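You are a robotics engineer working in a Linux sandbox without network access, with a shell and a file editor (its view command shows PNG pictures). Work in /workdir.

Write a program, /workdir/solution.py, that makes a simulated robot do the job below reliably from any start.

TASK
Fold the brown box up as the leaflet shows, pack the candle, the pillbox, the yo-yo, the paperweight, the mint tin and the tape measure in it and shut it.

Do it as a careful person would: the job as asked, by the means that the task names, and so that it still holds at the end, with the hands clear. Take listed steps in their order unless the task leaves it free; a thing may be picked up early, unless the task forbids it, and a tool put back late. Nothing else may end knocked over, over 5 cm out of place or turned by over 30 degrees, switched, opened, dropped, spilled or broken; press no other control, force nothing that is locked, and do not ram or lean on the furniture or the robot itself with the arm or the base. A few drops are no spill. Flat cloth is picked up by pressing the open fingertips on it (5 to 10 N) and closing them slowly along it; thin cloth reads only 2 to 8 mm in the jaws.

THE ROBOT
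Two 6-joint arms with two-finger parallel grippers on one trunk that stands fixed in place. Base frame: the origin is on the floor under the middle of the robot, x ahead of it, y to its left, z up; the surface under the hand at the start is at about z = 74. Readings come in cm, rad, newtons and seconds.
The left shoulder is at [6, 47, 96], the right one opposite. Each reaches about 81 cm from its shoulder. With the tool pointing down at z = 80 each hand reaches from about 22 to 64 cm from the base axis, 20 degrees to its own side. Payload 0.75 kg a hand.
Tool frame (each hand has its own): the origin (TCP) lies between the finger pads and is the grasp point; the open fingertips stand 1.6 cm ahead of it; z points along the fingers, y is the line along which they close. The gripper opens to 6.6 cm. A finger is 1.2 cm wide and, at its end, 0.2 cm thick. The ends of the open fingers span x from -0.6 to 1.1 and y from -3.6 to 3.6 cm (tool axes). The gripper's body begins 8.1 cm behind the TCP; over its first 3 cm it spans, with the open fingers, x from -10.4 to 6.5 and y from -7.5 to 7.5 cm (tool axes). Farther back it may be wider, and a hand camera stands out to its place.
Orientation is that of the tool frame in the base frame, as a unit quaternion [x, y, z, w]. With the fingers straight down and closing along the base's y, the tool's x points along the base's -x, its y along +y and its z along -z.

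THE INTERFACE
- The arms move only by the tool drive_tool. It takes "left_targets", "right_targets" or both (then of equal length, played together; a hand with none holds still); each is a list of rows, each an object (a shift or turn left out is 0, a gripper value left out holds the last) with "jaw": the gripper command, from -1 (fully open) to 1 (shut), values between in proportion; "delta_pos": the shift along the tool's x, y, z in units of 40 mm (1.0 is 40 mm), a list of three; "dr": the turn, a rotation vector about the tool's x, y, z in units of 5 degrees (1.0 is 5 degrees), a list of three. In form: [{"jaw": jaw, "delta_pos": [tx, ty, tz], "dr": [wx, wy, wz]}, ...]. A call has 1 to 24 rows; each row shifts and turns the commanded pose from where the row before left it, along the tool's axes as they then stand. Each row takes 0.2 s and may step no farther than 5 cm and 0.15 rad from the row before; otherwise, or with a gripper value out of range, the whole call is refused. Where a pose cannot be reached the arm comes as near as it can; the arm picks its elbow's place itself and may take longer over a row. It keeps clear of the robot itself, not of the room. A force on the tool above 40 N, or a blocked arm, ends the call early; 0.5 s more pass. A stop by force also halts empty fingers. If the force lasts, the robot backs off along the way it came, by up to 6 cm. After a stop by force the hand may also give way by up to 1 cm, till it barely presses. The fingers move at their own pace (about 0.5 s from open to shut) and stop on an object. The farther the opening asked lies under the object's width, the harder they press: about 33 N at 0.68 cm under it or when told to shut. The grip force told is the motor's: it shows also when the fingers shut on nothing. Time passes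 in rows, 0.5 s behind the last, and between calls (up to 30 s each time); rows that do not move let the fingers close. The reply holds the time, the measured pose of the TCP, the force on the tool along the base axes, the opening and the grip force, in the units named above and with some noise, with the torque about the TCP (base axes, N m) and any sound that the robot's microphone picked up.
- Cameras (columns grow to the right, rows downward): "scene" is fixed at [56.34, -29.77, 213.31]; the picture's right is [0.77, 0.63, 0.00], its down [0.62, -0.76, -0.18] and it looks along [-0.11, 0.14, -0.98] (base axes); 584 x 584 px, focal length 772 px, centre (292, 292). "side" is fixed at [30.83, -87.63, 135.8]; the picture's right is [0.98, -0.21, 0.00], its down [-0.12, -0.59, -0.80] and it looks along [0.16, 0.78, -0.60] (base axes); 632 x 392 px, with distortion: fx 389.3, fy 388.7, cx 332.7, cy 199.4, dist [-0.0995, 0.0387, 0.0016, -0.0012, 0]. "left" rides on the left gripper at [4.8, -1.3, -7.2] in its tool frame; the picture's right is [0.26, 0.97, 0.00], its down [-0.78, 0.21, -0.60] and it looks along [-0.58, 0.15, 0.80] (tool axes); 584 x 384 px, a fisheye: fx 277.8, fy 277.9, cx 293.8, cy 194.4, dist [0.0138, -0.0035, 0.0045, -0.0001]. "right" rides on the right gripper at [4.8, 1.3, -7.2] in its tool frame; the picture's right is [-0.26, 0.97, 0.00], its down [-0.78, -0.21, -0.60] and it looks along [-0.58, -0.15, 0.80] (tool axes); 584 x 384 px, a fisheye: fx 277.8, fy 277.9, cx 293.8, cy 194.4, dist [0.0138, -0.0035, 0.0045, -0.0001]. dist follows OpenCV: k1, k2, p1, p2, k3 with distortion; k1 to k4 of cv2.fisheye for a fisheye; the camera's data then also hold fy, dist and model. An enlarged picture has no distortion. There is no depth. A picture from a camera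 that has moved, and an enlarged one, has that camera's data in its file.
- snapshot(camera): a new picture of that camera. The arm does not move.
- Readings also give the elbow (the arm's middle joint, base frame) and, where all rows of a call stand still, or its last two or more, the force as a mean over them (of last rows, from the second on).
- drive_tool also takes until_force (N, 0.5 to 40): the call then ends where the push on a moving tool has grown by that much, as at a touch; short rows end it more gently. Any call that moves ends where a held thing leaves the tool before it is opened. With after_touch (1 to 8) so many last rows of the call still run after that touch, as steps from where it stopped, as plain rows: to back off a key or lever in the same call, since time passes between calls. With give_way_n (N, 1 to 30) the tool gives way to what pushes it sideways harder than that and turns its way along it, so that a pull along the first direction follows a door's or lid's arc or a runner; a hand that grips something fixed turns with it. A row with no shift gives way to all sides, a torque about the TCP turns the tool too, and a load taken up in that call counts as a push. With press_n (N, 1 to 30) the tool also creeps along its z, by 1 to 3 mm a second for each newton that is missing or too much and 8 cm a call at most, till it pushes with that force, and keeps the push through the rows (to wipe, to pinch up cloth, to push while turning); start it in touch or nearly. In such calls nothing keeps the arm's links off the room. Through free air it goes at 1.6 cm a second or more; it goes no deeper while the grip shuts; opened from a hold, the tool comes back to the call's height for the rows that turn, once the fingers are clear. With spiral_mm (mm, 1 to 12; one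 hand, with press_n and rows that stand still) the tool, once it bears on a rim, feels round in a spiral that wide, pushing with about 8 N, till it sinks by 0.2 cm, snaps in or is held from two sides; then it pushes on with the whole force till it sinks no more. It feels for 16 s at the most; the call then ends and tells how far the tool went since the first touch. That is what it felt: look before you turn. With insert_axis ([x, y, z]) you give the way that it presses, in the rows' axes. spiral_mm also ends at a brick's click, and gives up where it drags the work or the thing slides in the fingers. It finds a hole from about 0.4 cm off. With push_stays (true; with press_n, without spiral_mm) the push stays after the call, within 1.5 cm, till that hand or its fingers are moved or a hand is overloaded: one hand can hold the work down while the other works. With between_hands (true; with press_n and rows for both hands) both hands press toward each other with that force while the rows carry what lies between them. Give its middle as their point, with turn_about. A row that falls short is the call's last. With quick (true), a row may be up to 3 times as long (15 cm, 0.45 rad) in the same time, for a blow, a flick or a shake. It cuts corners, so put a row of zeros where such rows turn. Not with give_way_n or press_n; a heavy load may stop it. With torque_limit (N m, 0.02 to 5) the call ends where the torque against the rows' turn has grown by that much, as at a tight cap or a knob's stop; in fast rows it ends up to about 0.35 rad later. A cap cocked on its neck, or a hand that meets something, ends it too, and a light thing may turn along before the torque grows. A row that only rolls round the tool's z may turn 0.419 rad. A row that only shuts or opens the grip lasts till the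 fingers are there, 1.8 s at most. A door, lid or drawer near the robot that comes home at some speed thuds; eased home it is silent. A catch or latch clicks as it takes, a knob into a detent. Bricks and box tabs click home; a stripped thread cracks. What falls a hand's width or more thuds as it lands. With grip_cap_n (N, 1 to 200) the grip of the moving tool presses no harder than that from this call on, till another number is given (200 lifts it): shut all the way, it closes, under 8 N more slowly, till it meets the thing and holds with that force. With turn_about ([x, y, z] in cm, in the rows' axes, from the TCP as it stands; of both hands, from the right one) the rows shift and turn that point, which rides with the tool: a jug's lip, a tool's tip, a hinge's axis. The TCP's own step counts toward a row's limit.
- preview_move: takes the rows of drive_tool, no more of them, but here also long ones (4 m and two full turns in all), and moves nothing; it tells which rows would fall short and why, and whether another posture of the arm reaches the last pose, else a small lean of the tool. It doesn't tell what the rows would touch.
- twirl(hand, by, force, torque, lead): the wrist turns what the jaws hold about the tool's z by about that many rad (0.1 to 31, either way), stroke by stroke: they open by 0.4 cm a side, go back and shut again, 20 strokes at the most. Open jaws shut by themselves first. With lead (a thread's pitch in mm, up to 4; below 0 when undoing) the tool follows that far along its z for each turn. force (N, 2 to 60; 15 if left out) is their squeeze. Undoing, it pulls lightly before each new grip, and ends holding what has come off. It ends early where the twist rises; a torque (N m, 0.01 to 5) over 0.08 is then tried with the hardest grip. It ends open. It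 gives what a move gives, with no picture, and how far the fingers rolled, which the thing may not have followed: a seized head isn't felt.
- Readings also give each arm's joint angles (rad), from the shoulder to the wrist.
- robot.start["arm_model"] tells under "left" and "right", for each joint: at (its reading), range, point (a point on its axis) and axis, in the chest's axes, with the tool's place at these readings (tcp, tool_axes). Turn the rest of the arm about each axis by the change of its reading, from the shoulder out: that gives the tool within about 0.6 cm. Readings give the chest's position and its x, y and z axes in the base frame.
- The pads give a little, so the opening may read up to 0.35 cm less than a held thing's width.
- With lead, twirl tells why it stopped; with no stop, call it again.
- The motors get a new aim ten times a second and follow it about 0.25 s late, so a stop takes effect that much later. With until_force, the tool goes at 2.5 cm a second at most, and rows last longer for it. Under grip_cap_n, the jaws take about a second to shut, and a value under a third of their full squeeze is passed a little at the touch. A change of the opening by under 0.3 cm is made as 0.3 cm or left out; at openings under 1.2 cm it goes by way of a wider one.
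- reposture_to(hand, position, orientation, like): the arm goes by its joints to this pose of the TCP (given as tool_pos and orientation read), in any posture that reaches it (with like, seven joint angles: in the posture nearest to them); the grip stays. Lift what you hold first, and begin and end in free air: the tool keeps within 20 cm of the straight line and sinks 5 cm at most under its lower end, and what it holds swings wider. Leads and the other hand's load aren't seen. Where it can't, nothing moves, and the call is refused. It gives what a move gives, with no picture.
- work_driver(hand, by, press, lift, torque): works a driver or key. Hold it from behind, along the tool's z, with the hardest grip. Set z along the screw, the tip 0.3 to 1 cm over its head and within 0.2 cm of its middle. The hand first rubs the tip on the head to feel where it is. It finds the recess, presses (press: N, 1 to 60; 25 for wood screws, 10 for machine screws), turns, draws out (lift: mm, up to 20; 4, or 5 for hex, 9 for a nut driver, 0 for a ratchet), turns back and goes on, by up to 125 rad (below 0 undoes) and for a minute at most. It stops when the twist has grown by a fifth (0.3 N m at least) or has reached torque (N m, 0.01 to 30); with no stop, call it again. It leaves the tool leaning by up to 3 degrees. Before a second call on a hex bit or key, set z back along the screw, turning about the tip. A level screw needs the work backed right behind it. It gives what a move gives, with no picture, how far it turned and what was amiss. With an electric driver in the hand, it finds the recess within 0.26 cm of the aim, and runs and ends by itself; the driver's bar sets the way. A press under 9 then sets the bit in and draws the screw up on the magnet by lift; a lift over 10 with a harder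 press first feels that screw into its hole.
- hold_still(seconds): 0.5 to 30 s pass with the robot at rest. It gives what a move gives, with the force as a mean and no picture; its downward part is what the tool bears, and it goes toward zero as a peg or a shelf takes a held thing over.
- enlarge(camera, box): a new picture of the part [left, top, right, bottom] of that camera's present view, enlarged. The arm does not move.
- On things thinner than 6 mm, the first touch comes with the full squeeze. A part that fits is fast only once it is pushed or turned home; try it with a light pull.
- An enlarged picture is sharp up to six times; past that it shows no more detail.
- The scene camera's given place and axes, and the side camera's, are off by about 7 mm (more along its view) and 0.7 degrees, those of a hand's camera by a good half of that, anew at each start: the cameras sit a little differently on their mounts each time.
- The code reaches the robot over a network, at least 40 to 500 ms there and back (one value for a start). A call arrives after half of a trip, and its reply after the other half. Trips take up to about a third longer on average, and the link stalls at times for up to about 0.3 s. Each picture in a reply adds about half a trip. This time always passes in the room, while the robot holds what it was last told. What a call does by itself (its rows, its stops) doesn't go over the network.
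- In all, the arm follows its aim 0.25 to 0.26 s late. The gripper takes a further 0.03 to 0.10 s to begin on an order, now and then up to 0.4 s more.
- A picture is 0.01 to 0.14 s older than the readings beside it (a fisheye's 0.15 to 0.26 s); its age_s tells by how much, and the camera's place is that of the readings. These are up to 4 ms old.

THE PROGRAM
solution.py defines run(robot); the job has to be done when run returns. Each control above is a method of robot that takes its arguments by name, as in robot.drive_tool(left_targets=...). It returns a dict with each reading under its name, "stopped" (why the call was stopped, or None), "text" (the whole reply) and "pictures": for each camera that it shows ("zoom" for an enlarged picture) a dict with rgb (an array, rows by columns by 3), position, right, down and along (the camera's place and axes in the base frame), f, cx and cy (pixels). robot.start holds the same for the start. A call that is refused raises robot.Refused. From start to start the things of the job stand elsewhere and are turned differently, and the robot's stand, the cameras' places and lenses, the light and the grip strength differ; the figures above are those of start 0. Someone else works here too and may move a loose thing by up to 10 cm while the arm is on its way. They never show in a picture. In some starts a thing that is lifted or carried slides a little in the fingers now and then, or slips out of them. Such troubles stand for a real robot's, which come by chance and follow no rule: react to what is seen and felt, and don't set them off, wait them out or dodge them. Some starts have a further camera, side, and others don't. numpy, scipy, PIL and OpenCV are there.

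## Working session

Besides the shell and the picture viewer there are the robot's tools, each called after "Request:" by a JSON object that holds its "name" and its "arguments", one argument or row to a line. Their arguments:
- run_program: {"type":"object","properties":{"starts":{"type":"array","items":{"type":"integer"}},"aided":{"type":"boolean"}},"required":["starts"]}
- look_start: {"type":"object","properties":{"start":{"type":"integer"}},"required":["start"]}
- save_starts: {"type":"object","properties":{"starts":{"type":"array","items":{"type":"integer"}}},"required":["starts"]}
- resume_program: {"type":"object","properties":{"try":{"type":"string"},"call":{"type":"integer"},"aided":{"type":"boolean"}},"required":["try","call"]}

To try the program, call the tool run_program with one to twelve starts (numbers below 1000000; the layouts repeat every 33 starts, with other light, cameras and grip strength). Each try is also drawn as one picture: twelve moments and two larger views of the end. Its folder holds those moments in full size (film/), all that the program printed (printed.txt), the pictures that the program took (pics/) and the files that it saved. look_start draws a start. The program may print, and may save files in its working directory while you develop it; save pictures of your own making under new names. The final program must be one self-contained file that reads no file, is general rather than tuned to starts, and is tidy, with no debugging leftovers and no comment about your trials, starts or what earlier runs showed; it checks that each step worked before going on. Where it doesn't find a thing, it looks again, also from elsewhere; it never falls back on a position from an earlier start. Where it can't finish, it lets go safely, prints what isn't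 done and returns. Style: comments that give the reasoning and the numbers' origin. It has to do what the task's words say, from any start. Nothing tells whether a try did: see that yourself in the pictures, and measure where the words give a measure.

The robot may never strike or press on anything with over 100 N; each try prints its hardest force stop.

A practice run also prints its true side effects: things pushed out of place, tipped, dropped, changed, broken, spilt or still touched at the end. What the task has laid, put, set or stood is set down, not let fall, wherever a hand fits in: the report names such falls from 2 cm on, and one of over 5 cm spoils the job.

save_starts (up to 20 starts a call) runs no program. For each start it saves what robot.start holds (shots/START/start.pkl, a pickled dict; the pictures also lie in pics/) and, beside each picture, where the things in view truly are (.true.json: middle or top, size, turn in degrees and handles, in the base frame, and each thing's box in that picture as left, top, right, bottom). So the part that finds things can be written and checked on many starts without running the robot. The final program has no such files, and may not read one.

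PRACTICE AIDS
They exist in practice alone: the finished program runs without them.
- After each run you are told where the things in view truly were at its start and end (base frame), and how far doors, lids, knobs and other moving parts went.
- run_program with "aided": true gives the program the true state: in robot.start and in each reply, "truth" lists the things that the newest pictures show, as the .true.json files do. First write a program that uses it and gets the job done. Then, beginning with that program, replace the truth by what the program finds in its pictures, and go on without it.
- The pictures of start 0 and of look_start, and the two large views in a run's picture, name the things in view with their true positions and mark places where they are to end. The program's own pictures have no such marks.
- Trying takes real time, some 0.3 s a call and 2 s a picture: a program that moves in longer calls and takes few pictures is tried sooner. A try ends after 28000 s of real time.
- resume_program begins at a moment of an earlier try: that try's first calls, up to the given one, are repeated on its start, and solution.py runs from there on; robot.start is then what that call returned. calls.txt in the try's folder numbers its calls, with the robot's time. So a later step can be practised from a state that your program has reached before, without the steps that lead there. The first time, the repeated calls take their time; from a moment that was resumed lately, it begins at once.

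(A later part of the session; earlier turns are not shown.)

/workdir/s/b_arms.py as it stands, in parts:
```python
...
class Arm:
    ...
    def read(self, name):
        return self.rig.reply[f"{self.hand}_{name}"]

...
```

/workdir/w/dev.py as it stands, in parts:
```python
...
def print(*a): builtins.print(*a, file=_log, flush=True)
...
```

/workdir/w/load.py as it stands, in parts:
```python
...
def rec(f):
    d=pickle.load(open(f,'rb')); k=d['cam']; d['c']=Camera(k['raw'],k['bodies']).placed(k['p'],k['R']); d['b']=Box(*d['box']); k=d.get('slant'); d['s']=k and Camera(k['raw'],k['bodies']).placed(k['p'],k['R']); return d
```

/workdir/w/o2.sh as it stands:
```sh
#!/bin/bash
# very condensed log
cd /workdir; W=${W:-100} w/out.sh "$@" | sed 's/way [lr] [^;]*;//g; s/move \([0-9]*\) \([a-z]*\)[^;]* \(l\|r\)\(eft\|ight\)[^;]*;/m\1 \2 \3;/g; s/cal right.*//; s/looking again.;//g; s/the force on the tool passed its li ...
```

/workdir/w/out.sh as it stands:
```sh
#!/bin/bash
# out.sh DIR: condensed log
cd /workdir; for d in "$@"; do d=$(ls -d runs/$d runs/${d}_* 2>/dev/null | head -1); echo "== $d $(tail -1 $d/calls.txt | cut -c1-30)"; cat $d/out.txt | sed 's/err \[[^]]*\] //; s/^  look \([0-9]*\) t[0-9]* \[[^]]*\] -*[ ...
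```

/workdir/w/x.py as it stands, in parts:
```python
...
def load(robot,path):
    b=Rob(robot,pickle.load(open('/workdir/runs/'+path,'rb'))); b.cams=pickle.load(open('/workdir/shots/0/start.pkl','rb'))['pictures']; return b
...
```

```bash
cd /workdir && C=3000 w/o2.sh 083_start51 083_start37 083_start46 083_start42
```

```text
== runs/083_start51 1247 2163.2 s snapshot||92 near side:;H6.16;6.1;4.6;3.1;@112 ns0;H6.12;6.1;4.4;3.0;@134 ns16;H6.16;6.0;5.9;5.8;5.6;5.2;@160 ns30;@181 ns78/80|181 far side:;carry to [ 46. -22.] -16.0;H5.81;5.8;4.8;3.0;@215 fs0;H5.62;5.6;5.5;5.4;2.8;@237 fs12;@257 fs21;@282 fs76;@303 fs80|303 near front ear in:;carry to [ 47. -22.] -20.0;@334 ns69 nfe60|334 near back ear in:;@354 ns63|354 far back ear in:;@375 fs74|375 far front ear in:;carry to [ 40. -21.] 0.0;@387 fs79;@410 fs68 ffe60|410 wall top:;H6.16;6.1;6.0;5.9;5.3;4.6;@436 T15|436 front wall:;@458 F10 T0;@479 F52 ffe70 nfe66|479 inner wall into its slots:;carry to [ 40. -12.] 0.0;@492 F48 fs78 ffe75 nfe62;520 click, click;@529 F90|529 far wing:;H5.17;5.1;5.0;4.9;4.6;4.1;@556 fw24;@576 fw88/90|576 near wing:;carry to [ 41. -10.] 0.0;H5.13;5.1;3.4;@607 nw22;H5.17;5.1;2.7;@629 nw0;H5.28;5.2;3.2;@649 nw0;carry to [ 41. -10.] 0.0;H5.43;5.4;5.2;5.1;4.9;4.4;@687 nw42;@707 nw86/87|707 tuck:;H5.02;5.0;4.9;4.8;4.4;3.7;@731 K28;@751 K75/74|751 back ears:;@780 nbe45;@802 nbe45;@824 nbe40;@846|846 back wall:;@868 B30/28 K70/74|868 pack:;carry to [ 41. -12.] 16.0;@879 fbe96;m880 candle l;m902 candle r;m925 pillbox r;m947 yo l;@968 fbe90;m969 yo r;m991 paperweight l;m1013 paperweight r;m1036 mint l;m1057 mint r;m1078 mint r;m1100 tape l;move 1122 tape measure right [34.1 1.8] -> [45.4 -8.1] pitch 0 packs|1146 shutting the lid:;carry to [ 40. -10.] 0.0;@1158 K68;Stopped ( 40 N);@1192 B57/46 L12/21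 K70/74 nw82;left off F89 T93 I86 B87 L38 fbe93 nfe90 nbe102 [1.8 1.8] tilt 0 [1.2 9.4 7. ];Giving up: the box is not to be seen. Not done: shutting the lid.;
== runs/083_start37 1515 2710.6 s snapshot||92 far side:;H5.98;6.0;5.8;5.6;5.2;2.6;@117 fs10;@138 fs24;carry to [ 39. -19.] 18.785706154919172;H5.07;4.6;3.9;@176 fs28;H4.42;3.9;3.3;@197 fs33;carry to [ 40. -17.] 19.61451032608429;@237 fs75;@257 fs82/84|257 near side:;carry to [ 41. -18.] -12.0;H6.15;6.1;4.3;2.6;@288 ns0;H5.92;5.9;3.9;@306 ns0;carry to [ 41. -18.] -12.0;H6.02;6.0;4.2;@335 ns0;H5.2;5.1;3.8;@354 ns0;carry to [ 41. -18.] -12.0;H5.3;5.2;5.2;5.1;4.7;4.2;@387 ns16;Stopped ( 40 N);@410 ns76;@430 ns81/82|430 near front ear in:;@452 ns76/77 nfe63/65|452 near back ear in:;@471 ns76/75|471 far back ear in:;carry to [ 41. -22.] -16.0;@505 fs72|505 far front ear in:;@527 fs68 ffe62|527 wall top:;H5.78;5.8;5.7;5.6;5.1;4.6;@553 T20|553 front wall:;carry to [ 36. -22.] 4.0;@564 T9 fs80;@582 F44/43 T14/12 I0/6 fs72 ffe71 ns72/72 nfe67/69|582 inner wall into its slots:;carry to [ 39. -12.] 4.0;@594 F40 fs81 ffe79;622 click, click;@631 F90|631 far wing:;H4.76;4.7;4.6;4.5;0.0;@655 fw12;@678 fw44;@702 fw81;@722 fw93/94|722 near wing:;carry to [ 39. -11.] 4.0;H5.13;5.1;3.0;@755 nw0;H5.17;5.0;3.6;1.7;@775 nw0;carry to [ 39. -11.] 4.0;H5.03;5.0;3.3;@808 nw0;H4.79;4.8;3.1;@829 nw24;carry to [ 39. -11.] 4.0;@841 nw10;H5.2;5.1;5.0;3.0;@860 nw6;H5.27;5.1;5.0;4.8;4.6;4.2;@883 nw22;@904 nw94/93|904 tuck:;H5.41;5.4;3.9;1.7;@925 K8;H5.47;5.4;3.2;@947 K9;H5.34;5.3;3.2;@969 K8;H4.96;4.9;3.1;@988 K8;H4.62;4.6;3.4;@1010 K9;H4.76;4.7;3.5;@1029 K9;H4.79;4.7;2.9;@1051 K9;H5.3;5.3;3.2;@1070 K9;H4.79;4.8;4.7;4.6;4.3;3.6;@1095 K15;@1114 K75|1114 back ears:;carry to [ 38. -13.] 16.0;@1154|1154 back wall:;@1179 B30/29 K70/74 fw89|1179 pack:;m1180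 candle l;@1200 K70;m1201 candle r;@1221 K70;m1222 pillbox r;@1244 K70;m1245 yo l;@1265 K70;m1266 yo r;@1289 K70;m1290 paperweight l;@1312 K70;m1313 paperweight r;@1334 K70;m1335 mint l;@1357 K70;m1358 mint r;@1379 K70;m1380 tape l;@1402 K70;m1403 tape r;Stopped (the grip on the tape measure is amiss);@1420 K70;m1421 tape r;@1443 K70;@1446 K70/74|1446 shutting the lid:;carry to [38. -9.] 8.0;@1459 K71;left off F89 T81 I98 B88 L90 K90 fbe96 nbe95 [-0.4 -0.6] tilt 0 [-0.5 8.2 7.1];@1502 B88/86 L80;left off F89 T81 I98 B87 L91 K88 ffe90 nfe90 nw92 [-0.3 -0.6] tilt 0 [-0.2 8.4 6.9];@1515 B87/87 K82 fw76 nw80;
== runs/083_start46 1375 2980.4 s snapshot||90 far side:;H5.77;5.7;5.6;5.5;5.2;0.0;@113 fs15;@135 fs40;@156 fs51;@177 fs80|177 near side:;carry to [ 42. -12.] 0.0;H5.89;5.9;5.7;5.6;5.5;3.2;@212 ns27;@230 ns51;@253 ns81|253 near front ear in:;@274 ns76 nfe68|274 near back ear in:;@294 ns80|294 far back ear in:;carry to [ 37. -16.] -4.0;@325 fs74|325 far front ear in:;@347 fs70 ffe60|347 wall top:;H6.2;6.2;6.0;6.0;5.1;4.5;@372 T12|372 front wall:;@391 F32 T36 ffe66 ns72 nfe70;@407 F36 ffe70|407 inner wall into its slots:;carry to [ 39. -12.] 4.0;@420 F32 T34/11 I0/9 fs80 ffe74 fbe66;451 click, click;@461 F90 fbe62|461 far wing:;H5.12;5.0;4.9;4.8;4.3;1.0;@484 fw18;@506 fw46;@528 fw94/94|528 near wing:;carry to [ 39. -11.] 4.0;H5.52;5.2;5.1;5.0;4.8;3.8;@564 nw30;@587 nw92/95|587 tuck:;H5.12;5.1;5.0;4.8;4.5;3.6;@611 K18/23 nw92;@629 K42/43 nw92;@649 K68/69 fbe66 nw96/95|649 back ears:;@677 fbe84 nbe94|677 back wall:;@697 B30/30 K65/68 fbe98 nw90/90|697 pack:;carry to [ 35. -10.] 4.0;Stopped (a pose is out of the right arm's reach);@709 K65;carry to [ 35. -10.] 4.0;Stopped (a pose is out of the right arm's reach);@721 K65;carry to [ 35. -10.] 4.0;Stopped (a pose is out of the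 right arm's reach);@733 K65;m735 candle l;@756 K65;carry to [ 35. -10.] 4.0;Stopped (a pose is out of the right arm's reach);@768 K65;carry to [ 35. -10.] 4.0;Stopped (a pose is out of the right arm's reach);@780 K65;carry to [ 35. -10.] 4.0;Stopped (a pose is out of the right arm's reach);@792 K65;m794 candle r;Stopped (the held thing left the tool);@814 K65;carry to [ 35. -10.] 4.0;Stopped (a pose is out of the right arm's reach);@826 K65;carry to [ 35. -10.] 4.0;Stopped (a pose is out of the right arm's reach);@838 K65;carry to [ 35. -10.] 4.0;Stopped (a pose is out of the right arm's reach);@850 K65;m851 candle r;@873 K65;carry to [ 35. -10.] 4.0;Stopped (a pose is out of the right arm's reach);@885 K65;carry to [ 35. -10.] 4.0;Stopped (a pose is out of the right arm's reach);@897 K65;carry to [ 35. -10.] 4.0;Stopped (a pose is out of the right arm's reach);@909 K65;m910 pillbox l;@934 K65;carry to [ 35. -10.] 4.0;Stopped (a pose is out of the right arm's reach);@946 K65;carry to [ 35. -10.] 4.0;Stopped (a pose is out of the right arm's reach);@958 K65;carry to [ 35. -10.] 4.0;Stopped (a pose is out of the right arm's reach);@970 K65;m972 paperweight l;@995 K65;carry to [ 35. -10.] 4.0;Stopped (a pose is out of the right arm's reach);@1007 K65;carry to [ 35. -10.] 4.0;Stopped (a pose is out of the right arm's reach);@1019 K65;carry to [ 35. -10.] 4.0;Stopped (a pose is out of the right arm's reach);@1031 K65;m1033 yo l;@1053 K65;carry to [ 35. -10.] 4.0;Stopped (a pose is out of the right arm's reach);@1065 K65;carry to [ 35. -10.] 4.0;Stopped (a pose is out of the right arm's reach);@1077 K65;carry to [ 35. -10.] 4.0;Stopped (a pose is out of the right arm's reach);@1089 K65;m1091 yo r;@1113 K65;carry to [ 35. -10.] 4.0;Stopped (a pose is out of the right arm's reach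);@1125 K
== runs/083_start42 1204 2213.7 s snapshot||95 far side:;H5.17;5.1;5.1;5.0;4.7;4.2;@121 fs15;@142 fs44;carry to [ 44. -10.] -31.117894989901963;carry to [ 44. -10.] -31.13517825666118;@201 fs75;carry to [41. -9.] -20.0;@235 fs76;carry to [41. -8.] -16.0;@268 fs81|268 near side:;carry to [41. -8.] -16.0;H6.0;6.0;3.7;@300 ns21;H6.02;6.0;4.0;@321 ns21;H5.37;5.3;5.2;2.8;@343 ns0;carry to [41. -8.] -16.0;H5.98;5.9;5.8;5.7;5.3;4.6;@381 ns31;Stopped ( 40 N);@404 ns78|404 near front ear in:;@427 ns70/67 nfe62|427 near back ear in:;@448 ns70/72|448 far back ear in:;carry to [ 39. -19.] -12.0;@459 ns78;@481 fs74/74|481 far front ear in:;@503 fs69/71 ffe63|503 wall top:;H6.14;6.1;6.0;5.9;5.5;4.6;@529 T16|529 front wall:;@552 F30/42 T36 ffe67 ns72/69 nfe64;@574 F32 T34/15 nfe64;@596 F36 T34/15 ffe71 nfe68/69|596 inner wall into its slots:;carry to [ 43. -10.] -8.0;@606 ns77/78 nfe76;632 click, click;@644 F90|644 far wing:;H5.0;5.0;4.9;4.8;4.4;3.4;@669 fw21;@691 fw92/89|691 near wing:;carry to [42. -9.] -4.0;H5.59;5.5;3.9;1.3;@723 nw0;carry to [41. -9.] 0.0;H5.36;5.3;3.9;2.1;@756 nw0;H5.3;5.2;5.1;5.0;4.8;4.4;@779 nw28;@797 nw92/91|797 tuck:;H4.75;4.7;4.6;4.5;4.4;4.1;@821 K24;@840 K72/72|840 back ears:;@869|869 back wall:;@892 B27/29|892 pack:;carry to [ 37. -10.] 8.0;m906 candle l;m930 candle r;Stopped (the candle is not where it was);m943 candle r;m967 pillbox l;m990 yo l;m1013 yo r;m1038 paperweight l;m1063 mint l;m1087 mint r;m1112 tape l;move 1135 tape measure right [32. 4.2] -> [41.5 -6. ] pitch 0 packs|1162 shutting the lid:;left off F89 T82 I97 B87 L93 K87 fbe90 nbe89 [-0.2 0.1] tilt 0 [-0.3 8. 7.2];@1204 B87/87 K78 fw80 nw76;|
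```

```bash
cd /workdir && grep -n "look\|STEP" runs/083_start46/out.txt | sed -n '30,50p' | cut -c1-130; tail -12 runs/083_start46/out.txt | cut -c1-150; echo; tail -22 runs/083_start42/out.txt | cut -c1-170; echo; tail -16 runs/083_start51/out.txt | cut -c1-200; cat w/trc.sh
```

```text
68:  look 461 t911 [ 39.3 -11.7] 4 err [ 0.5 -0.2 -0.1] F90 fbe62
69:STEP 461 folding the far wing
77:  look 484 t958 [ 39.1 -11.6] 3 err [ 0.5 -0.1  0.1] fw18/19
79:  look 506 t1008 [ 38.1 -11.1] -1 err [ 0.4 -0.2  0.1] fw46/44
81:  look 528 t1046 [ 38. -11.] -1 err [ 0.5 -0.1 -0.2] fw94/94
82:STEP 528 folding the near wing
84:  look 540 t1075 [ 39. -11.] 4 err [ 0.5 -0.1 -0.3] 
93:  look 564 t1120 [ 39.3 -10.6] 5 err [ 0.4 -0.1  0.4] nw30/31
94:  look 587 t1159 [ 40.  -10.6] 6 err [ 0.4 -0.2 -0.1] nw92/95
95:STEP 587 folding the tuck
102:  look 611 t1203 [ 40.1 -10. ] 6 err [ 0.5 -0.1 -0.2] K18/23 nw92/95
103:  look 629 t1235 [39.6 -6.9] 6 err [ 0.5 -0.1  0.4] K42/43 nw92/95
104:  look 649 t1270 [39.3 -4.2] 6 err [ 0.5 -0.2  0.5] K68/69 fbe66 nw96/95
105:STEP 649 squaring the back ears
106:  look 677 t1336 [39.3 -4.1] 6 err [ 0.5 -0.1  0.5] fbe84 nbe94
107:STEP 677 raising the back wall
109:  look 697 t1390 [39.2 -4.1] 6 err [ 0.4 -0.1  0.4] B30/30 K65/68 fbe98 nw90/90
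110:STEP 697 packing the candle, the pillbox, the yo-yo, the paperweight, the mint tin, the tape measure
112:Stopped (a pose is out of the right arm's reach); looking again.
113:  look 709 t1422 [39.2 -4.1] 6 err [ 0.4 -0.1  0.4] K65/68
115:Stopped (a pose is out of the right arm's reach); looking again.
  carry to [ 35. -10.] 4.0
Stopped (a pose is out of the right arm's reach); looking again.
  look 1329 t2859 [39.2 -4. ] 6 err [ 0.5 -0.1  0.3] K65/68
  things cand[-6.1 -2.9] pill[-6.3  3.4] yo-y[-0.6 -3.7] pape[-1.  3.] mint[ 6.3 -3.4] tape[4.9 2.8] e0.7
  look 1333 t2865 [39.2 -4. ] 6 err [ 0.5 -0.1  0.3] K65/68
STEP 1333 shutting the lid
     taken F89 T81 I98 B91 L68 K68 fbe98 nbe98 [-0.4  0.4] tilt 0 err [-0.2  0.3 -0.2] [0.  7.5 9.5]
     nested F89 T81 I98 B85 L76 K98 fbe90 nbe91 [-0.3  0.3] tilt 0 err [-0.   0.2 -0.2] [0.3 5.9 8.7]
     in F89 T81 I98 B86 L85 K100 nfe90 nbe90 [-0.3  0.2] tilt 0 err [-0.   0.2 -0.2] [0.1 6.3 5.9]
     down F89 T82 I98 B87 L92 K87 nfe90 nbe90 [-0.3  0.3] tilt 0 err [-0.   0.2 -0.1] [-0.5  7.9  4.4]
     left off F89 T82 I98 B87 L92 K87 fbe90 nbe90 [-0.3  0.3] tilt 0 err [-0.   0.3 -0. ] [-0.4  8.1  7.2]
  look 1375 t2980 [39.4 -3.9] 7 err [ 0.5 -0.2 -0.1] B90/87 L88/92 K82 fbe80 fw76 nbe84/90 nw80/90

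  look 1085 t1968 [37.  -9.6] 7 err [ 0.2 -0.   0.2] 
  things cand[-6.5 -3.1] pill[-6.8  3.3] yo-y[-1.1 -4.1] pape[-1.5  3. ] mint tape e0.8
  move 1087 mint tin right [32.1  4.2] -> [ 43.3 -12.1] pitch 0 packs
     seen [0.12 0.13] w 4.12
  look 1111 t2014 [37.  -9.6] 7 err [ 0.2 -0.   0.2] 
  things cand[-6.5 -3.1] pill[-6.8  3.3] yo-y[-1.1 -4.1] pape[-1.5  3. ] mint[ 5.9 -3.1] tape e0.8
  move 1112 tape measure left [60.5 18.3] -> [32.2  3.7] pitch 15 
     seen [-0.12  0.12] w 4.85
  look 1133 t2054 [37.  -9.6] 7 err [ 0.2 -0.   0.2] 
  things cand[-6.5 -3.1] pill[-6.8  3.3] yo-y[-1.1 -4.1] pape[-1.5  3. ] mint[ 5.9 -3.1] tape
  move 1135 tape measure right [32.   4.2] -> [41.5 -6. ] pitch 0 packs
     seen [ 0.25 -0.12] w 4.84
  look 1159 t2098 [37.  -9.6] 7 err [ 0.2 -0.   0.2] 
  things cand[-6.5 -3.1] pill[-6.8  3.3] yo-y[-1.1 -4.1] pape[-1.5  3. ] mint[ 5.9 -3.1] tape[4.8 2.9]
  look 1162 t2098 [37.  -9.6] 7 err [ 0.2 -0.   0.2] 
STEP 1162 shutting the lid
     taken F89 T81 I98 B91 L70 K71 fbe94 nbe94 [-0.2  0.1] tilt 0 err [-0.4  0.1 -0.1] [-0.1  7.7  9.4]
     nested F89 T81 I98 B86 L77 K99 fbe89 nbe90 [-0.2  0.1] tilt 0 err [-0.4  0.  -0.1] [0.2 5.8 8.5]
     in F89 T81 I98 B86 L86 K104 ffe90 nbe89 [-0.2  0.1] tilt 0 err [-0.4  0.  -0.1] [0.1 6.  6.1]
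     down F89 T82 I97 B87 L92 K87 nfe90 nbe89 [-0.2  0.1] tilt 0 err [-0.5  0.   0. ] [-0.4  7.9  4.5]
     left off F89 T82 I97 B87 L93 K87 fbe90 nbe89 [-0.2  0.1] tilt 0 err [-0.5  0.1  0.1] [-0.3  8.   7.2]
  look 1204 t2213 [37.  -9.6] 7 err [ 0.2 -0.  -0.8] B87/87 K78 fbe96/89 fw80 nbe80/89 nw76/90

  look 1143 t1913 [ 41.  -12.1] 16 err [-0.3  0.1 -1.1] 
  things cand[-6.4 -2.8] pill[-6.8  3.5] yo-y[ 0.3 -3.9] pape[-0.9  2.9] mint[ 5.9 -3.5] tape[5.7 2.8]
  look 1146 t1913 [ 41.  -12.1] 16 err [-0.3  0.1 -1.1] 
STEP 1146 shutting the lid
  carry to [ 40. -10.] 0.0
  look 1158 t1944 [ 40.3 -10.1] 1 err [-0.2  0.1 -0.6] K68/74
   STOP 1172 row 1 (right hand): the force on the tool passed its limit 
Stopped (the force on the tool passed its limit at 40 N); looking again.
  look 1192 t2006 [40.  -9.5] 1 err [-0.3 -0.6 -0.5] B57/46 L12/21 K70/74 fbe100/93 nbe109/102 nw82/79
   way l 1 -0.2
     taken F89 T93 I86 B80 L51 K124 fbe93 nbe102 [1.2 1.2] tilt 0 err [ 1.  -0.8  1. ] [ 1.3  8.  10.7]
     nested F89 T93 I86 B91 L39 K100 fbe93 nbe102 [0.9 1.5] tilt 0 err [0.4 0.  1. ] [-0.1  5.8  8.5]
     in F89 T93 I86 B91 L42 K76 nfe90 nbe102 [0.9 1.5] tilt 0 err [0.2 0.1 0.8] [-0.1  6.2  6. ]
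     down F89 T93 I86 B79 L52 ffe90 nfe90 nbe102 [1.8 1.8] tilt 0 err [ 0.8 -0.6  0.8] [1.4 8.9 5.3]
     left off F89 T93 I86 B87 L38 fbe93 nfe90 nbe102 [1.8 1.8] tilt 0 err [ 0.7 -0.3  1. ] [1.2 9.4 7. ]
Giving up: the box is not to be seen. Not done: shutting the lid.
trc () 
{ 
    awk -v a=$2 -v b=$3 '($1>=a && $1<=b && $1+0>0)' runs/$1/trace.txt | sed 's/  */ /g; s/\[ /[/g; s/ \]/]/g; s/\. / /g; s/ way .*//' | cut -c1-170
}
trc "$@"
```

```bash
cd /workdir && w/trc.sh runs/083_start51 1158 1215 | cut -c1-190; ls runs/083_start51/film runs/083_start51/pics | tail -30
```

```text
931_right.json
931_right.png
934_zoom.json
934_zoom.png
941_zoom.json
941_zoom.png
942_right.json
942_right.png
943_zoom.json
943_zoom.png
946_left.json
946_left.png
963_zoom.json
963_zoom.png
964_right.json
964_right.png
965_zoom.json
965_zoom.png
970_right.json
970_right.png
979_zoom.json
979_zoom.png
987_zoom.json
987_zoom.png
988_right.json
988_right.png
989_zoom.json
989_zoom.png
993_right.json
993_right.pngawk: fatal: cannot open file `runs/runs/083_start51/trace.txt' for reading: No such file or directory
```

```bash
cd /workdir && w/trc.sh 083_start51 1158 1225; ls runs/083_start51/pics | sort -n | tail -22 | grep png | tr '\n' ' '; ls runs/083_start51/d0* | tail -6
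```

```text
1159 1952 l 20 Q [0 8.35 18.28] e [0.13 0.08 -0.25] F [-10 10 -0.] p0 w3.0/3.0 f0.1 r [0.5 0.2 0.1] box [0.2 -0.1] 0 28.5
1160 1953 l 5 Q [-0 8.35 12.1] e [0.07 0.15 -0.26] F [0 1 6.] p0 w3.0/3.0 f0.1 r [0.6 0.2 0.3] box [0.2 -0.1] 0 28.5
1162 1955 l 5 [-0 8.35 5.1] e [0 0.07 -0.06] F [-5 6 8.] p0 w3.0/3.0 f0.1 r [0.5 0.3 -0.] box [0.2 -0.1] 0 28.5
1163 1956 l 2 [-0 8.35 5.1] e [0.03 -0.02 -0.09] F [-1 3 11.] p9 w3.0/2.96 f0.1 r [0.4 -0 -0.1] box [0.2 -0.2] 0 28.5
1164 1957 l 2 [-0 8.35 5.1] e [0.04 -0.1 -0.13] F [-4 6 18.] p20 w3.0/2.96 f0.1 r [0.4 -0.1 -0.] box [0.2 -0.2] 0 28.5
1165 1958 l 2 [-0 8.35 5.1] e [0.04 -0.09 -0.14] F [-4 4 20.] p24 w3.0/2.96 f0.0 r [0.4 -0.2 -0.1] box [0.2 -0.2] 0 28.5
1166 1959 l 2 [-0 8.35 5.1] e [0.05 -0.11 -0.14] F [-1 2 23.] p27 w3.0/2.96 f0.1 r [0.4 -0.3 -0.] box [0.2 -0.2] 0 28.5
1167 1964 r 20 Q [-0 -32.54 12.] e [0.1 -0.14 -0.11] F [2 -1 5.] p0 w1.0/0.99 f0.1 r [0.1 -0.3 0.4] box [0.2 -0.2] 0 28.5
1168 1966 r 5 [0 -26.29 8.43] e [0.13 -0.01 -0.05] F [8 -3 -7.] p0 w1.0/0.99 f0.0 r [0.2 -0.1 0.3] box [0.2 -0.2] 0 28.5
1169 1970 r 20 [0 -7.1 12.96] e [0.33 -0.44 0.09] F [-8 -4 2.] p0 w2.8/2.81 f0.1 r [0.3 -0.4 -0.2] box [0.3 -0.2] 0 28.5
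1170 1974 r 17 [0 -6.59 5.12] e [0.95 -0.56 1.46] F [-14 -18 25.] p0 w6.0/5.85 f3.3 r [1.6 -2 0.8] box [0.4 -0.1] 0 91.3
1171 1975 r 1 [0 -6.59 5.12] e [1.18 -0.39 1.41] F [-1 -15 31.] p0 w6.0/5.89 f4.5 r [2.1 -2.9 -0.6] box [0.6 0.] 0 91.6
1172 1976 r 1 [0 -6.59 5.12] e [1.22 -0.34 1.53] F [-0 -2 4.] p0 w6.0/5.78 f1.0 r [1.9 -2.9 -0.5] box [0.7 0.] 0 91.6
1173 1977 l 2 [0.31 8.41 5.32] e [-0.05 0.07 -0.16] F [10 -9 -9.] p0 w3.0/3.0 f0.1 r [0.2 0.4 0.3] box [0.7 0.] 0 91.5
1174 1978 l 2 [0.31 8.41 5.32] e [-0.22 0.09 -0.14] F [7 -6 -8.] p0 w4.5/4.48 f0.1 r [0.3 0.7 -0.3] box [0.7 0.] 0 91.4
1175 1979 l 2 [0.28 10.52 7.45] e [0.04 0.07 -0.02] F [9 -9 -8.] p0 w4.5/4.48 f0.0 r [0.4 0.4 -0.2] box [0.7 0.] 0 91.4
1176 1980 l 3 [0.28 10.52 14.45] e [0.09 0.18 -0.19] F [1 -1 -8.] p0 w4.5/4.48 f0.1 r [0.4 0.3 0.3] box [0.7 0.] 0 91.4
1177 1985 r 20 [-0 -12.95 16.07] e [-0.24 0.06 0.08] F [10 3 -5.] p0 w1.4/1.41 f0.1 r [-0.2 0.2 0.2] box [0 1.2] 0 91.4
1178 1988 r 11 [0 -24.93 10.4] e [-0.01 0.06 0.29] F [-8 2 3.] p0 w1.0/1.03 f0.1 r [0 0.4 -0.] box [0 1.2] 0 91.4
1179 1989 r 3 [-0 -32.54 8.] e [-0.09 0.08 0.28] F [-7 4 3.] p0 w1.0/1.03 f0.1 r [-0.1 -0.1 -0.] box [0 1.2] 0 91.4
1180 1990 r 2 [-0.09 -32.47 9.4] e [-0.21 0.1 0.22] F [8 -4 -8.] p0 w1.0/1.03 f0.0 r [0.2 0.7 -0.2] box [0 1.2] 0 91.4
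1181 1991 r 2 [-0.09 -32.47 9.4] e [-0.19 0.21 0.35] F [3 -1 -6.] p0 w2.5/2.51 f0.1 r [0.1 0.7 -0.] box [0 1.2] 0 91.4
1182 1992 r 1 [-0.09 -34.92 11.13] e [0 0.04 0.28] F [0 0 -7.] p0 w2.5/2.51 f0.0 r [0.2 0.3 -0.3] box [0 1.2] 0 91.4
1183 1993 r 3 [-0.09 -34.92 18.13] e [0.01 0.03 0.23] F [2 0 -7.] p0 w2.5/2.51 f0.0 r [-0.1 0.3 -0.2] box [0 1.2] 0 91.4
1184 1998 l 20 Q [-7.72 30.41 26.48] e [0 0.07 0.21] F [9 -7 0.] p0 w6.6/6.61 f0.1 r [0.2 0.6 0.1] box [0 1.2] 0 46.8
1185 2000 l 8 Q [-10.13 34.06 18.] e [0.11 0.1 0.27] F [2 1 6.] p0 w6.6/6.61 f0.1 r [0.4 0.4 0.4] box [0 1.2] 0 46.8
1186 2004 r 20 Q [-3.11 -28.26 25.36] e [-0.05 0 0.24] F [11 -2 1.] p0 w6.6/6.61 f0.1 r [-0.2 0.4 -0.2] box [0 1.2] 0 46.8
1187 2006 r 4 Q [-3.11 -28.26 18.] e [-0.1 0.01 0.27] F [1 0 5.] p0 w6.6/6.61 f0.1 r [-0.2 0.7 -0.1] box [0 1.2] 0 46.8
1193 2038 l 20 Q [-0.63 12.39 26.78] e [0.09 -0.01 -0.05] F [-10 7 -4.] p0 w3.0/3.0 f0.1 r [0.2 0.3 0.4] box [0.3 0.6] 0 46.8
1194 2041 l 10 Q [-0 8.35 12.1] e [-0.13 0.15 -0.05] F [2 -1 5.] p0 w3.0/3.0 f0.1 r [0.3 0.3 -0.2] box [0.3 0.6] 0 46.8
1196 2043 l 5 [-0 8.35 5.1] e [-0.16 0.22 -0.14] F [-6 7 5.] p0 w3.0/3.0 f0.1 r [0.7 0.7 0.1] box [0.3 0.6] 0 46.8
1197 2044 l 2 [-0 8.35 5.1] e [-0.08 0.08 -0.29] F [-7 7 11.] p9 w3.0/3.0 f0.1 r [0.4 0.2 -0.1] box [0.3 0.6] 0 46.8
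1198 2045 l 2 [-0 8.35 5.1] e [-0.08 0.06 -0.32] F [-2 2 15.] p20 w3.0/3.0 f0.1 r [0.4 0.2 -0.1] box [0.3 0.6] 0 46.8
1199 2046 l 2 [-0 8.35 5.1] e [-0.07 0.05 -0.38] F [-3 2 19.] p27 w3.0/3.0 f0.1 r [0.4 0.3 0.] box [0.3 0.6] 0 46.8
1200 2047 l 2 [-0 8.35 5.1] e [-0.07 0.04 -0.41] F [0 1 20.] p31 w3.0/3.0 f0.0 r [0.5 0.2 -0.] box [0.3 0.6] 0 46.8
1201 2048 l 2 [-0 8.35 5.1] e [-0.06 0.03 -0.42] F [3 -1 23.] p34 w3.0/3.0 f0.0 r [0.6 0.1 0.] box [0.3 0.6] 0 46.8
1202 2052 r 20 Q [-0 -23.72 25.66] e [0.01 -0.05 0.28] F [-6 1 -0.] p0 w1.1/1.1 f0.0 r [-0.3 0.4 0.1] box [0.3 0.6] 0 46.8
1203 2054 r 4 Q [-0 -23.72 19.19] e [-0.02 -0.16 0.25] F [1 -1 5.] p0 w1.1/1.1 f0.1 r [-0.2 0.1 -0.2] box [0.3 0.6] 0 46.8
1204 2055 r 5 [-0 -17.25 15.37] e [-0.12 -0 0.35] F [3 -0 -6.] p0 w1.1/1.1 f0.0 r [0 0.2 0.2] box [0.3 0.6] 0 46.8
1205 2060 r 20 [0 -6.5 8.05] e [0.16 0.01 0.36] F [-8 -4 4.] p0 w4.9/4.9 f0.3 r [-0.1 0.1 -0.1] box [0.3 0.6] 0 89.2
1206 2062 r 9 [0 -6.59 5.12] e [0.4 -0.39 0.99] F [-12 -14 18.] p0 w6.0/5.97 f2.2 r [0.5 -0.6 0.8] box [0.3 0.6] 0 91.0
1207 2063 r 1 [0 -6.59 5.12] e [0.62 -0.25 0.94] F [-6 -14 27.] p0 w6.0/5.97 f2.5 r [1.1 -1.5 0.2] box [0.4 0.7] 0 91.3
1208 2064 r 1 [0 -6.59 5.12] e [0.57 -0.26 0.97] F [4 -8 11.] p0 w6.0/5.93 f0.8 r [0.8 -1.9 -0.6] box [0.4 0.7] 0 91.5
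1209 2065 l 2 [-0 8.35 5.1] e [0.01 0.02 -0.46] F [-8 8 3.] p0 w3.0/3.0 f0.1 r [0.7 0.4 0.2] box [0.5 1.] 0 91.4
1210 2066 l 3 [-0 15.35 10.1] e [0.09 0.03 0.07] F [10 -8 -7.] p0 w3.0/3.0 f0.1 r [0.1 0.4 -0.] box [0.5 1.] 0 91.4
1211 2069 l 14 Q [0 12.29 13.44] e [0.03 0.09 0.05] F [-12 15 -2.] p0 w6.0/6.0 f0.0 r [0.2 0.4 0.] box [0.5 1.] 0 91.4
1212 2070 l 3 [0 6.29 12.44] e [1.29 1.23 0.62] F [-11 20 7.] p0 w6.0/5.78 f0.0 r [0.7 0.2 -0.4] box [1 1.1] 0 85.6
1213 2071 l 1 [0 6.29 12.44] e [1.36 0.94 0.2] F [4 5 11.] p0 w6.0/5.78 f0.1 r [0.6 -0.1 -0.1] box [1.1 1.1] 0 82.2
1214 2072 l 1 [0 6.29 12.44] e [1.32 0.53 0.87] F [-3 12 2.] p0 w6.0/5.85 f0.1 r [-0.1 -0.5 1.6] box [1.1 1.1] 0 88.1
1215 2074 l 6 [0 7.71 9.25] e [1.32 0.26 1.46] F [9 -6 8.] p0 w6.0/5.89 f0.0 r [-1.3 -1 1.2] box [1.2 1.2] 0 80.8
1217 2075 l 4 [0 6.64 9.11] e [0.41 0.16 -0.14] F [15 -16 2.] p0 w3.9/3.84 f0.2 r [0.6 -0 0.9] box [0.9 1.5] 0 81.5
1218 2078 l 12 [0 5.75 8.61] e [-0.56 -0.42 -0.88] F [12 -12 -6.] p0 w2.7/2.77 f0.0 r [0.7 0.2 0.] box [0.9 1.5] 0 83.0
1219 2079 l 1 [0 5.75 8.61] e [-0.45 -0.24 -0.38] F [2 -3 -8.] p0 w2.7/2.77 f0.1 r [0.6 0.3 -0.3] box [0.9 1.5] 0 89.6
1220 2080 l 1 [0 5.75 8.61] e [-0.08 0.07 -0.13] F [-0 -1 -9.] p0 w2.7/2.77 f0.1 r [0.5 0.5 -0.2] box [0.9 1.5] 0 90.6
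1222 2083 l 12 [0 6.23 5.78] e [-0.11 -0.07 0.24] F [1 -2 6.] p0 w2.7/2.81 f0.1 r [0.4 0.3 -0.] box [0.9 1.5] 0 90.7
1224 2088 l 20 [-0 6.8 5.75] e [1.01 0.55 0.97] F [-15 23 8.] p0 w3.0/3.08 f0.0 r [-0.1 -0.7 -0.6] box [1.3 1.6] 0 89.0
1225 2090 l 7 [0 8.17 5.54] e [1.19 0.59 0.82] F [15 -13 -1.] p0 w5.5/5.51 f0.0 r [-0.1 0.2 1.2] box [1.8 1.8] 0 81.3
1306_zoom.png 1307_right.png 1308_scene.png 1309_zoom.png 1310_right.png 1312_scene.png 1313_zoom.png 1314_right.png 1315_scene.png 1316_zoom.png 1317_right.png runs/083_start51/d077_look.pkl
runs/083_start51/d078_things.pkl
runs/083_start51/d079_look.pkl
runs/083_start51/d080_look.pkl
runs/083_start51/d081_look.pkl
runs/083_start51/d082_look.pkl
```

```bash
cd /workdir && cat w/load.py | head -40; python3 - <<'E'
exec(open('/workdir/w/load.py').read())
ims=[]
for n in (80,81):
    d=rec(f'/workdir/runs/083_start51/d{n:03d}_look.pkl')
    T=d['truth']; print(n,{k[10:]:v.get('now') for k,v in T.items() if 'brown box ' in k and 'now' in v and k in d['newest']})
    for c in (d['c'],d['s']):
        im=cv2.cvtColor(c.raw['rgb'],cv2.COLOR_RGB2BGR) if hasattr(c,'raw') else None
        ims.append(im)
    ims[-2]=cv2.cvtColor(d['cam']['raw']['rgb'],cv2.COLOR_RGB2BGR); ims[-1]=cv2.cvtColor(d['slant']['raw']['rgb'],cv2.COLOR_RGB2BGR)
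ims=[cv2.resize(i,(int(i.shape[1]*500/i.shape[0]),500)) for i in ims]
a=np.hstack(ims[:2]); b=np.hstack(ims[2:]); w=min(a.shape[1],b.shape[1])
cv2.imwrite('w/m.png',np.vstack([a[:,:w],b[:,:w]]))
E
```

```text
import pickle,json,glob,sys,time,os
for f in sorted(glob.glob('/workdir/s/*.py')): exec(compile(open(f).read(),f,'exec'))
sys.path.insert(0,'/workdir/w'); from mont import mont
np.set_printoptions(precision=2,suppress=True,linewidth=200)
def bodies_of(r): return np.concatenate([body_of(h,vec(*r[h+'_joint angles'])[[0,1,3,4,5,6]],r[h+'_width']) for h in('right','left')])
def start(s):
    st=pickle.load(open(f'/workdir/shots/{s}/start.pkl','rb'))
    T={t['name']:t for f in glob.glob(f'/workdir/shots/{s}/pics/*.true.json') for t in json.load(open(f))['things']}
    return st,T
def draw(cam,box,scale=1):
    im=cv2.resize(np.ascontiguousarray(cam.image[...,::-1]).astype(np.uint8),None,fx=scale,fy=scale); L=Lines(cam,box)
    for u,p,s in zip(L.pixels,L.polarity,L.support(1)):
        cv2.circle(im,tuple(int(k) for k in((u+.5)*scale-.5)*16),10,((0,255,0) if p else(255,255,0)) if s>.45 else ((0,0,255) if p else(255,0,255)),-1,shift=4)
    return im
def rec(f):
    d=pickle.load(open(f,'rb')); k=d['cam']; d['c']=Camera(k['raw'],k['bodies']).placed(k['p'],k['R']); d['b']=Box(*d['box']); k=d.get('slant'); d['s']=k and Camera(k['raw'],k['bodies']).placed(k['p'],k['R']); return d
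80 {'right back ear': 101.6, 'back wall': 28.5, 'left back ear': 92.6, 'lid': -0.5, 'right lid wing': 87.3, 'left lid wing': 89.9, 'lid flap': 74.0}
81 {'right front ear': 89.6, 'right back ear': 101.7, 'back wall': 46.8, 'left back ear': 92.6, 'lid': 20.9, 'right lid wing': 78.6, 'left lid wing': 89.9, 'lid flap': 74.0}
```

View /workdir/w/m.png

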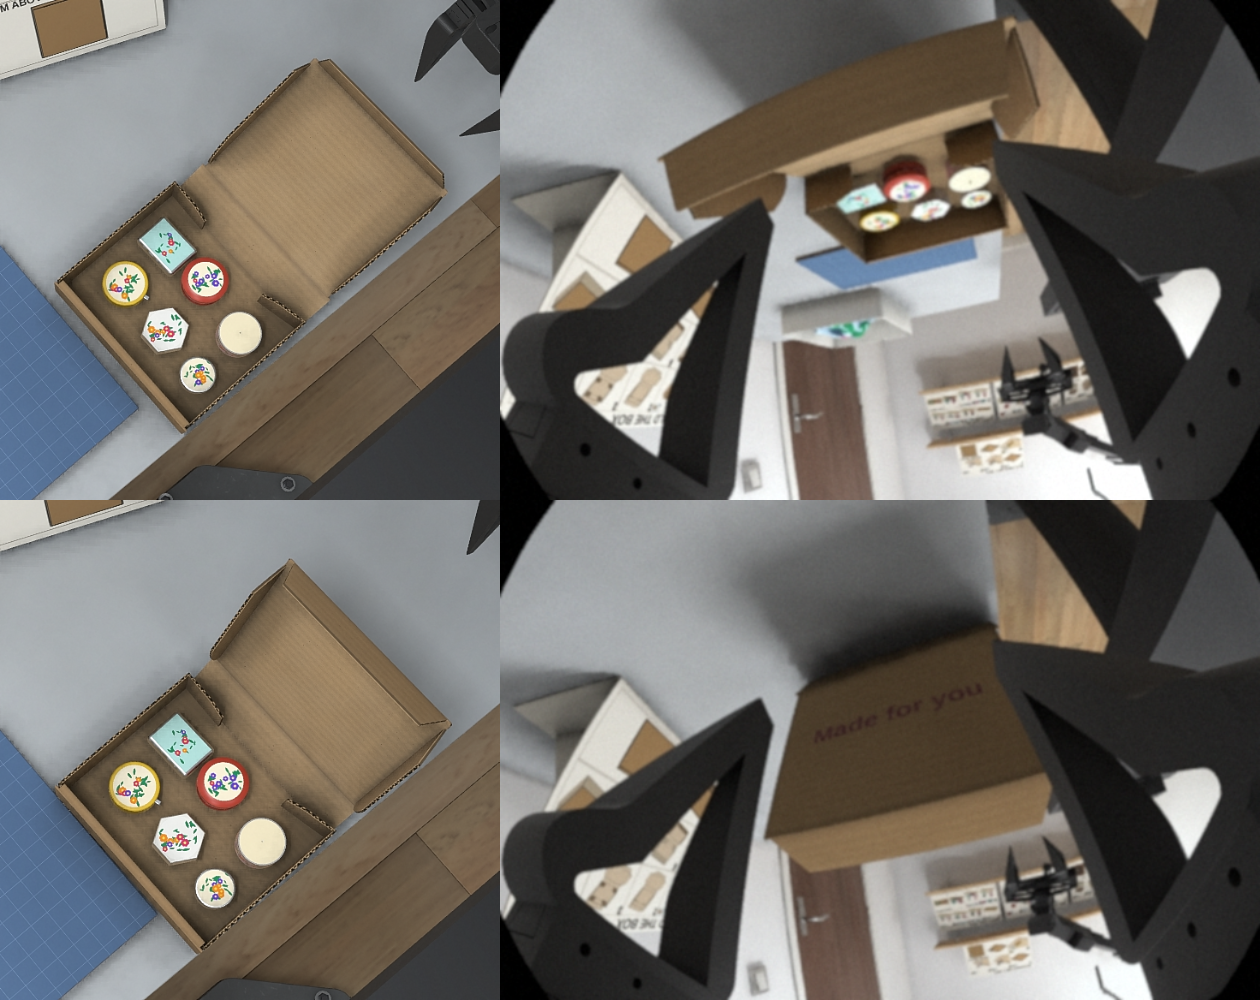

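```bash
cd /workdir && sed -n 1,95p s/c_box.py; for r in runs/083_start*; do echo $r $(grep "^  look" $r/out.txt | grep -o "[nf]w[0-9]*/[0-9]*" | tr '\n' ' '); done
```

```text
# ----------------------------------------------------------------------------------------------- box model
# Box frame: origin under the middle of the floor, Y toward the front wall, X toward the "far" side (the box
# is worked with its front to the robot's left). Outlines are measured on the flat blank.

CARD = 0.3                          # thickness; every hinge lies in the middle of it
HALF_WIDTH, HALF_DEPTH = 10.15, 8.65
WALL, ROLL_TOP, INNER_WALL, BACK_WALL, LID = 4.51, 0.67, 4.29, 4.57, 16.28     # hinge to hinge or edge
RIM = 4.8                           # height of the rolled front wall
ENDS = {"far": 1, "near": -1}


class Panel(NamedTuple):
    parent: Optional[str]
    hinge: np.ndarray       # middle of the crease, on the flat blank
    out: np.ndarray         # direction from the crease to the free edge, on the flat blank
    outline: list           # counter-clockwise


def mirrored(points):
    return [(-x, y) for x, y in points[::-1]]


def blank_panels():
    def panel(parent, x, y, out, outline):
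        return Panel(parent, vec(x, y, CARD / 2), out, outline)

    def across(parent, y, out, half):
        return panel(parent, 0, y, out, half + mirrored(half))

    panels = {
        "floor": across(None, 0, Y, [(10.15, -8.65), (10.15, 8.65)]),
        "front wall": across("floor", 8.65, Y, [(10.2, 8.65), (10.33, 9.25), (10.33, 13.16)]),
        "wall top": across("front wall", 13.16, Y, [(9.92, 13.16), (9.92, 13.83)]),
        "inner wall": across("wall top", 13.83, Y, [(9.92, 13.83), (9.62, 18.12), (7.37, 18.12), (7.18, 18.43),
                                                    (4.08, 18.43), (3.88, 18.12)]),
        "back wall": across("floor", -8.65, -Y, [(10.19, -13.22), (10.19, -8.65)]),
        "lid": across("back wall", -13.22, -Y, [(9.66, -29.5), (9.66, -13.22)]),
        "tuck": across("lid", -29.5, -Y, [(8.08, -33.24), (9.28, -29.5)]),
    }
    for end, s in ENDS.items():
        flip = list if s > 0 else mirrored
        side = f"{end} side"
        panels[side] = panel("floor", 10.15 * s, 0, s * X, flip([(10.15, -8.3), (14.7, -8.3), (14.7, 8.3),
                                                                 (10.15, 8.3)]))
        panels[f"{end} front ear"] = panel(side, 12.5 * s, 8.3, Y, flip([
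            (10.52, 8.3), (14.51, 8.3), (14.51, 12.2), (13.52, 14.17), (10.52, 14.17)]))
        panels[f"{end} back ear"] = panel(side, 12.5 * s, -8.3, -Y, flip([
            (10.52, -8.3), (10.52, -13.63), (13.52, -13.63), (14.51, -11.62), (14.51, -8.3)]))
        panels[f"{end} wing"] = panel("lid", 9.66 * s, -22.5, s * X, flip([
            (9.66, -13.8), (9.66, -28.95), (13.45, -27.45), (13.45, -17.93), (12.47, -16.05), (11.52, -14.78),
            (10.61, -14.08)]))
    return panels


PANELS = blank_panels()
NAMES = list(PANELS)
HINGES = NAMES[1:]
CELL, CORNER = 0.04, vec(-16, -35)      # grain and origin of the blank's raster


def blank_raster():
    """Which panel each point of the flat blank belongs to; -1 beside it."""
    raster = np.full((1400, 800), -1, np.int16)
    for k, panel in enumerate(PANELS.values()):
        corners = ((np.array(panel.outline) - CORNER) / CELL - 0.5) * 16
        cv2.fillPoly(raster, [np.round(corners).astype(np.int32)], k, shift=4)
    return raster


RASTER = blank_raster()


def panel_under(xy):
    cells = np.clip((xy - CORNER) / CELL, 0, [799, 1399]).astype(int)
    return RASTER[cells[..., 1], cells[..., 0]]


def edge_samples(spacing=0.45):
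    """Points along all cut edges and creases: panel, place, outward normal and the crease's hinge or 0."""
    samples = []
    for k, panel in enumerate(PANELS.values()):
        corners = np.array(panel.outline, float)
        for a, b in zip(corners, np.roll(corners, -1, 0)):
            length = np.linalg.norm(b - a)
            count, normal = int((length - 0.3) / spacing), vec(b[1] - a[1], a[0] - b[0]) / length
            for share in (np.arange(count) + 0.5) / max(count, 1):
                place = a + (b - a) * (0.15 + share * (length - 0.3)) / length
                beyond = panel_under(place + 0.08 * normal)
                if beyond < 0 or NAMES[beyond] == panel.parent or PANELS[NAMES[beyond]].parent == NAMES[k]:
                    samples.append((k, (*place, CARD / 2), (*normal, 0), max(k, beyond) * (beyond >= 0)))
    return [np.array(column) for column in zip(*samples)]


runs/083_start33 fw24/27 fw94/91 nw33/32 nw93/93 fw96/91 fw96/91 fw97/91 nw89/90 fw96/91 fw96/91 fw96/91 fw96/91 fw96/91 fw96/91 fw96/91 fw96/91 fw96/91 fw96/91 fw96/91 fw96/91 fw96/91 fw96/91
runs/083_start34 fw10/18 fw90/89 nw39/41 nw87/89 fw92/89 fw92/89 fw82/89 nw104/88 fw76/88 nw76/88
runs/083_start37 fw81/82 fw93/94 nw0/0 nw0/0 nw0/0 nw24/0 nw10/0 nw6/5 nw22/34 nw94/93 nw80/92
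runs/083_start40 fw16/27 fw92/91 nw28/30 nw96/99 nw88/91 nw88/91 nw88/91 nw88/91 nw88/91 nw88/91 nw88/91 nw88/91
runs/083_start42 fw21/22 fw92/89 nw0/0 nw0/0 nw28/31 nw92/91 nw76/90
runs/083_start43 fw0/0 fw12/20 fw33/37 fw90/88 nw10/0 nw27/29 nw93/95 nw92/95 nw92/95 fw78/88 nw78/90
runs/083_start45 fw16/18 fw42/44 fw87/89 nw30/31 nw52/55 nw90/90
runs/083_start46 fw18/19 fw46/44 fw94/94 nw30/31 nw92/95 nw92/95 nw92/95 nw96/95 nw90/90 nw80/90
runs/083_start49 fw16/18 fw51/51 fw84/86 fw94/96 nw33/33 nw87/88
runs/083_start50 fw16/18 fw51/50 fw92/92 nw3/0 nw3/0 nw6/4 nw24/31 nw93/95 nw92/95 nw92/95 nw92/95 fw84/91 nw76/90
runs/083_start51 fw24/27 fw88/90 nw22/0 nw0/0 nw0/0 nw42/32 nw86/87 nw82/79
runs/083_start52 fw88/86 nw0/0 nw0/0 nw0/0 nw0/ nw39/32 nw90/93 nw87/91 nw88/91 nw88/91 nw88/91 nw86/91 nw86/91 nw86/91 nw86/91 nw90/91
```

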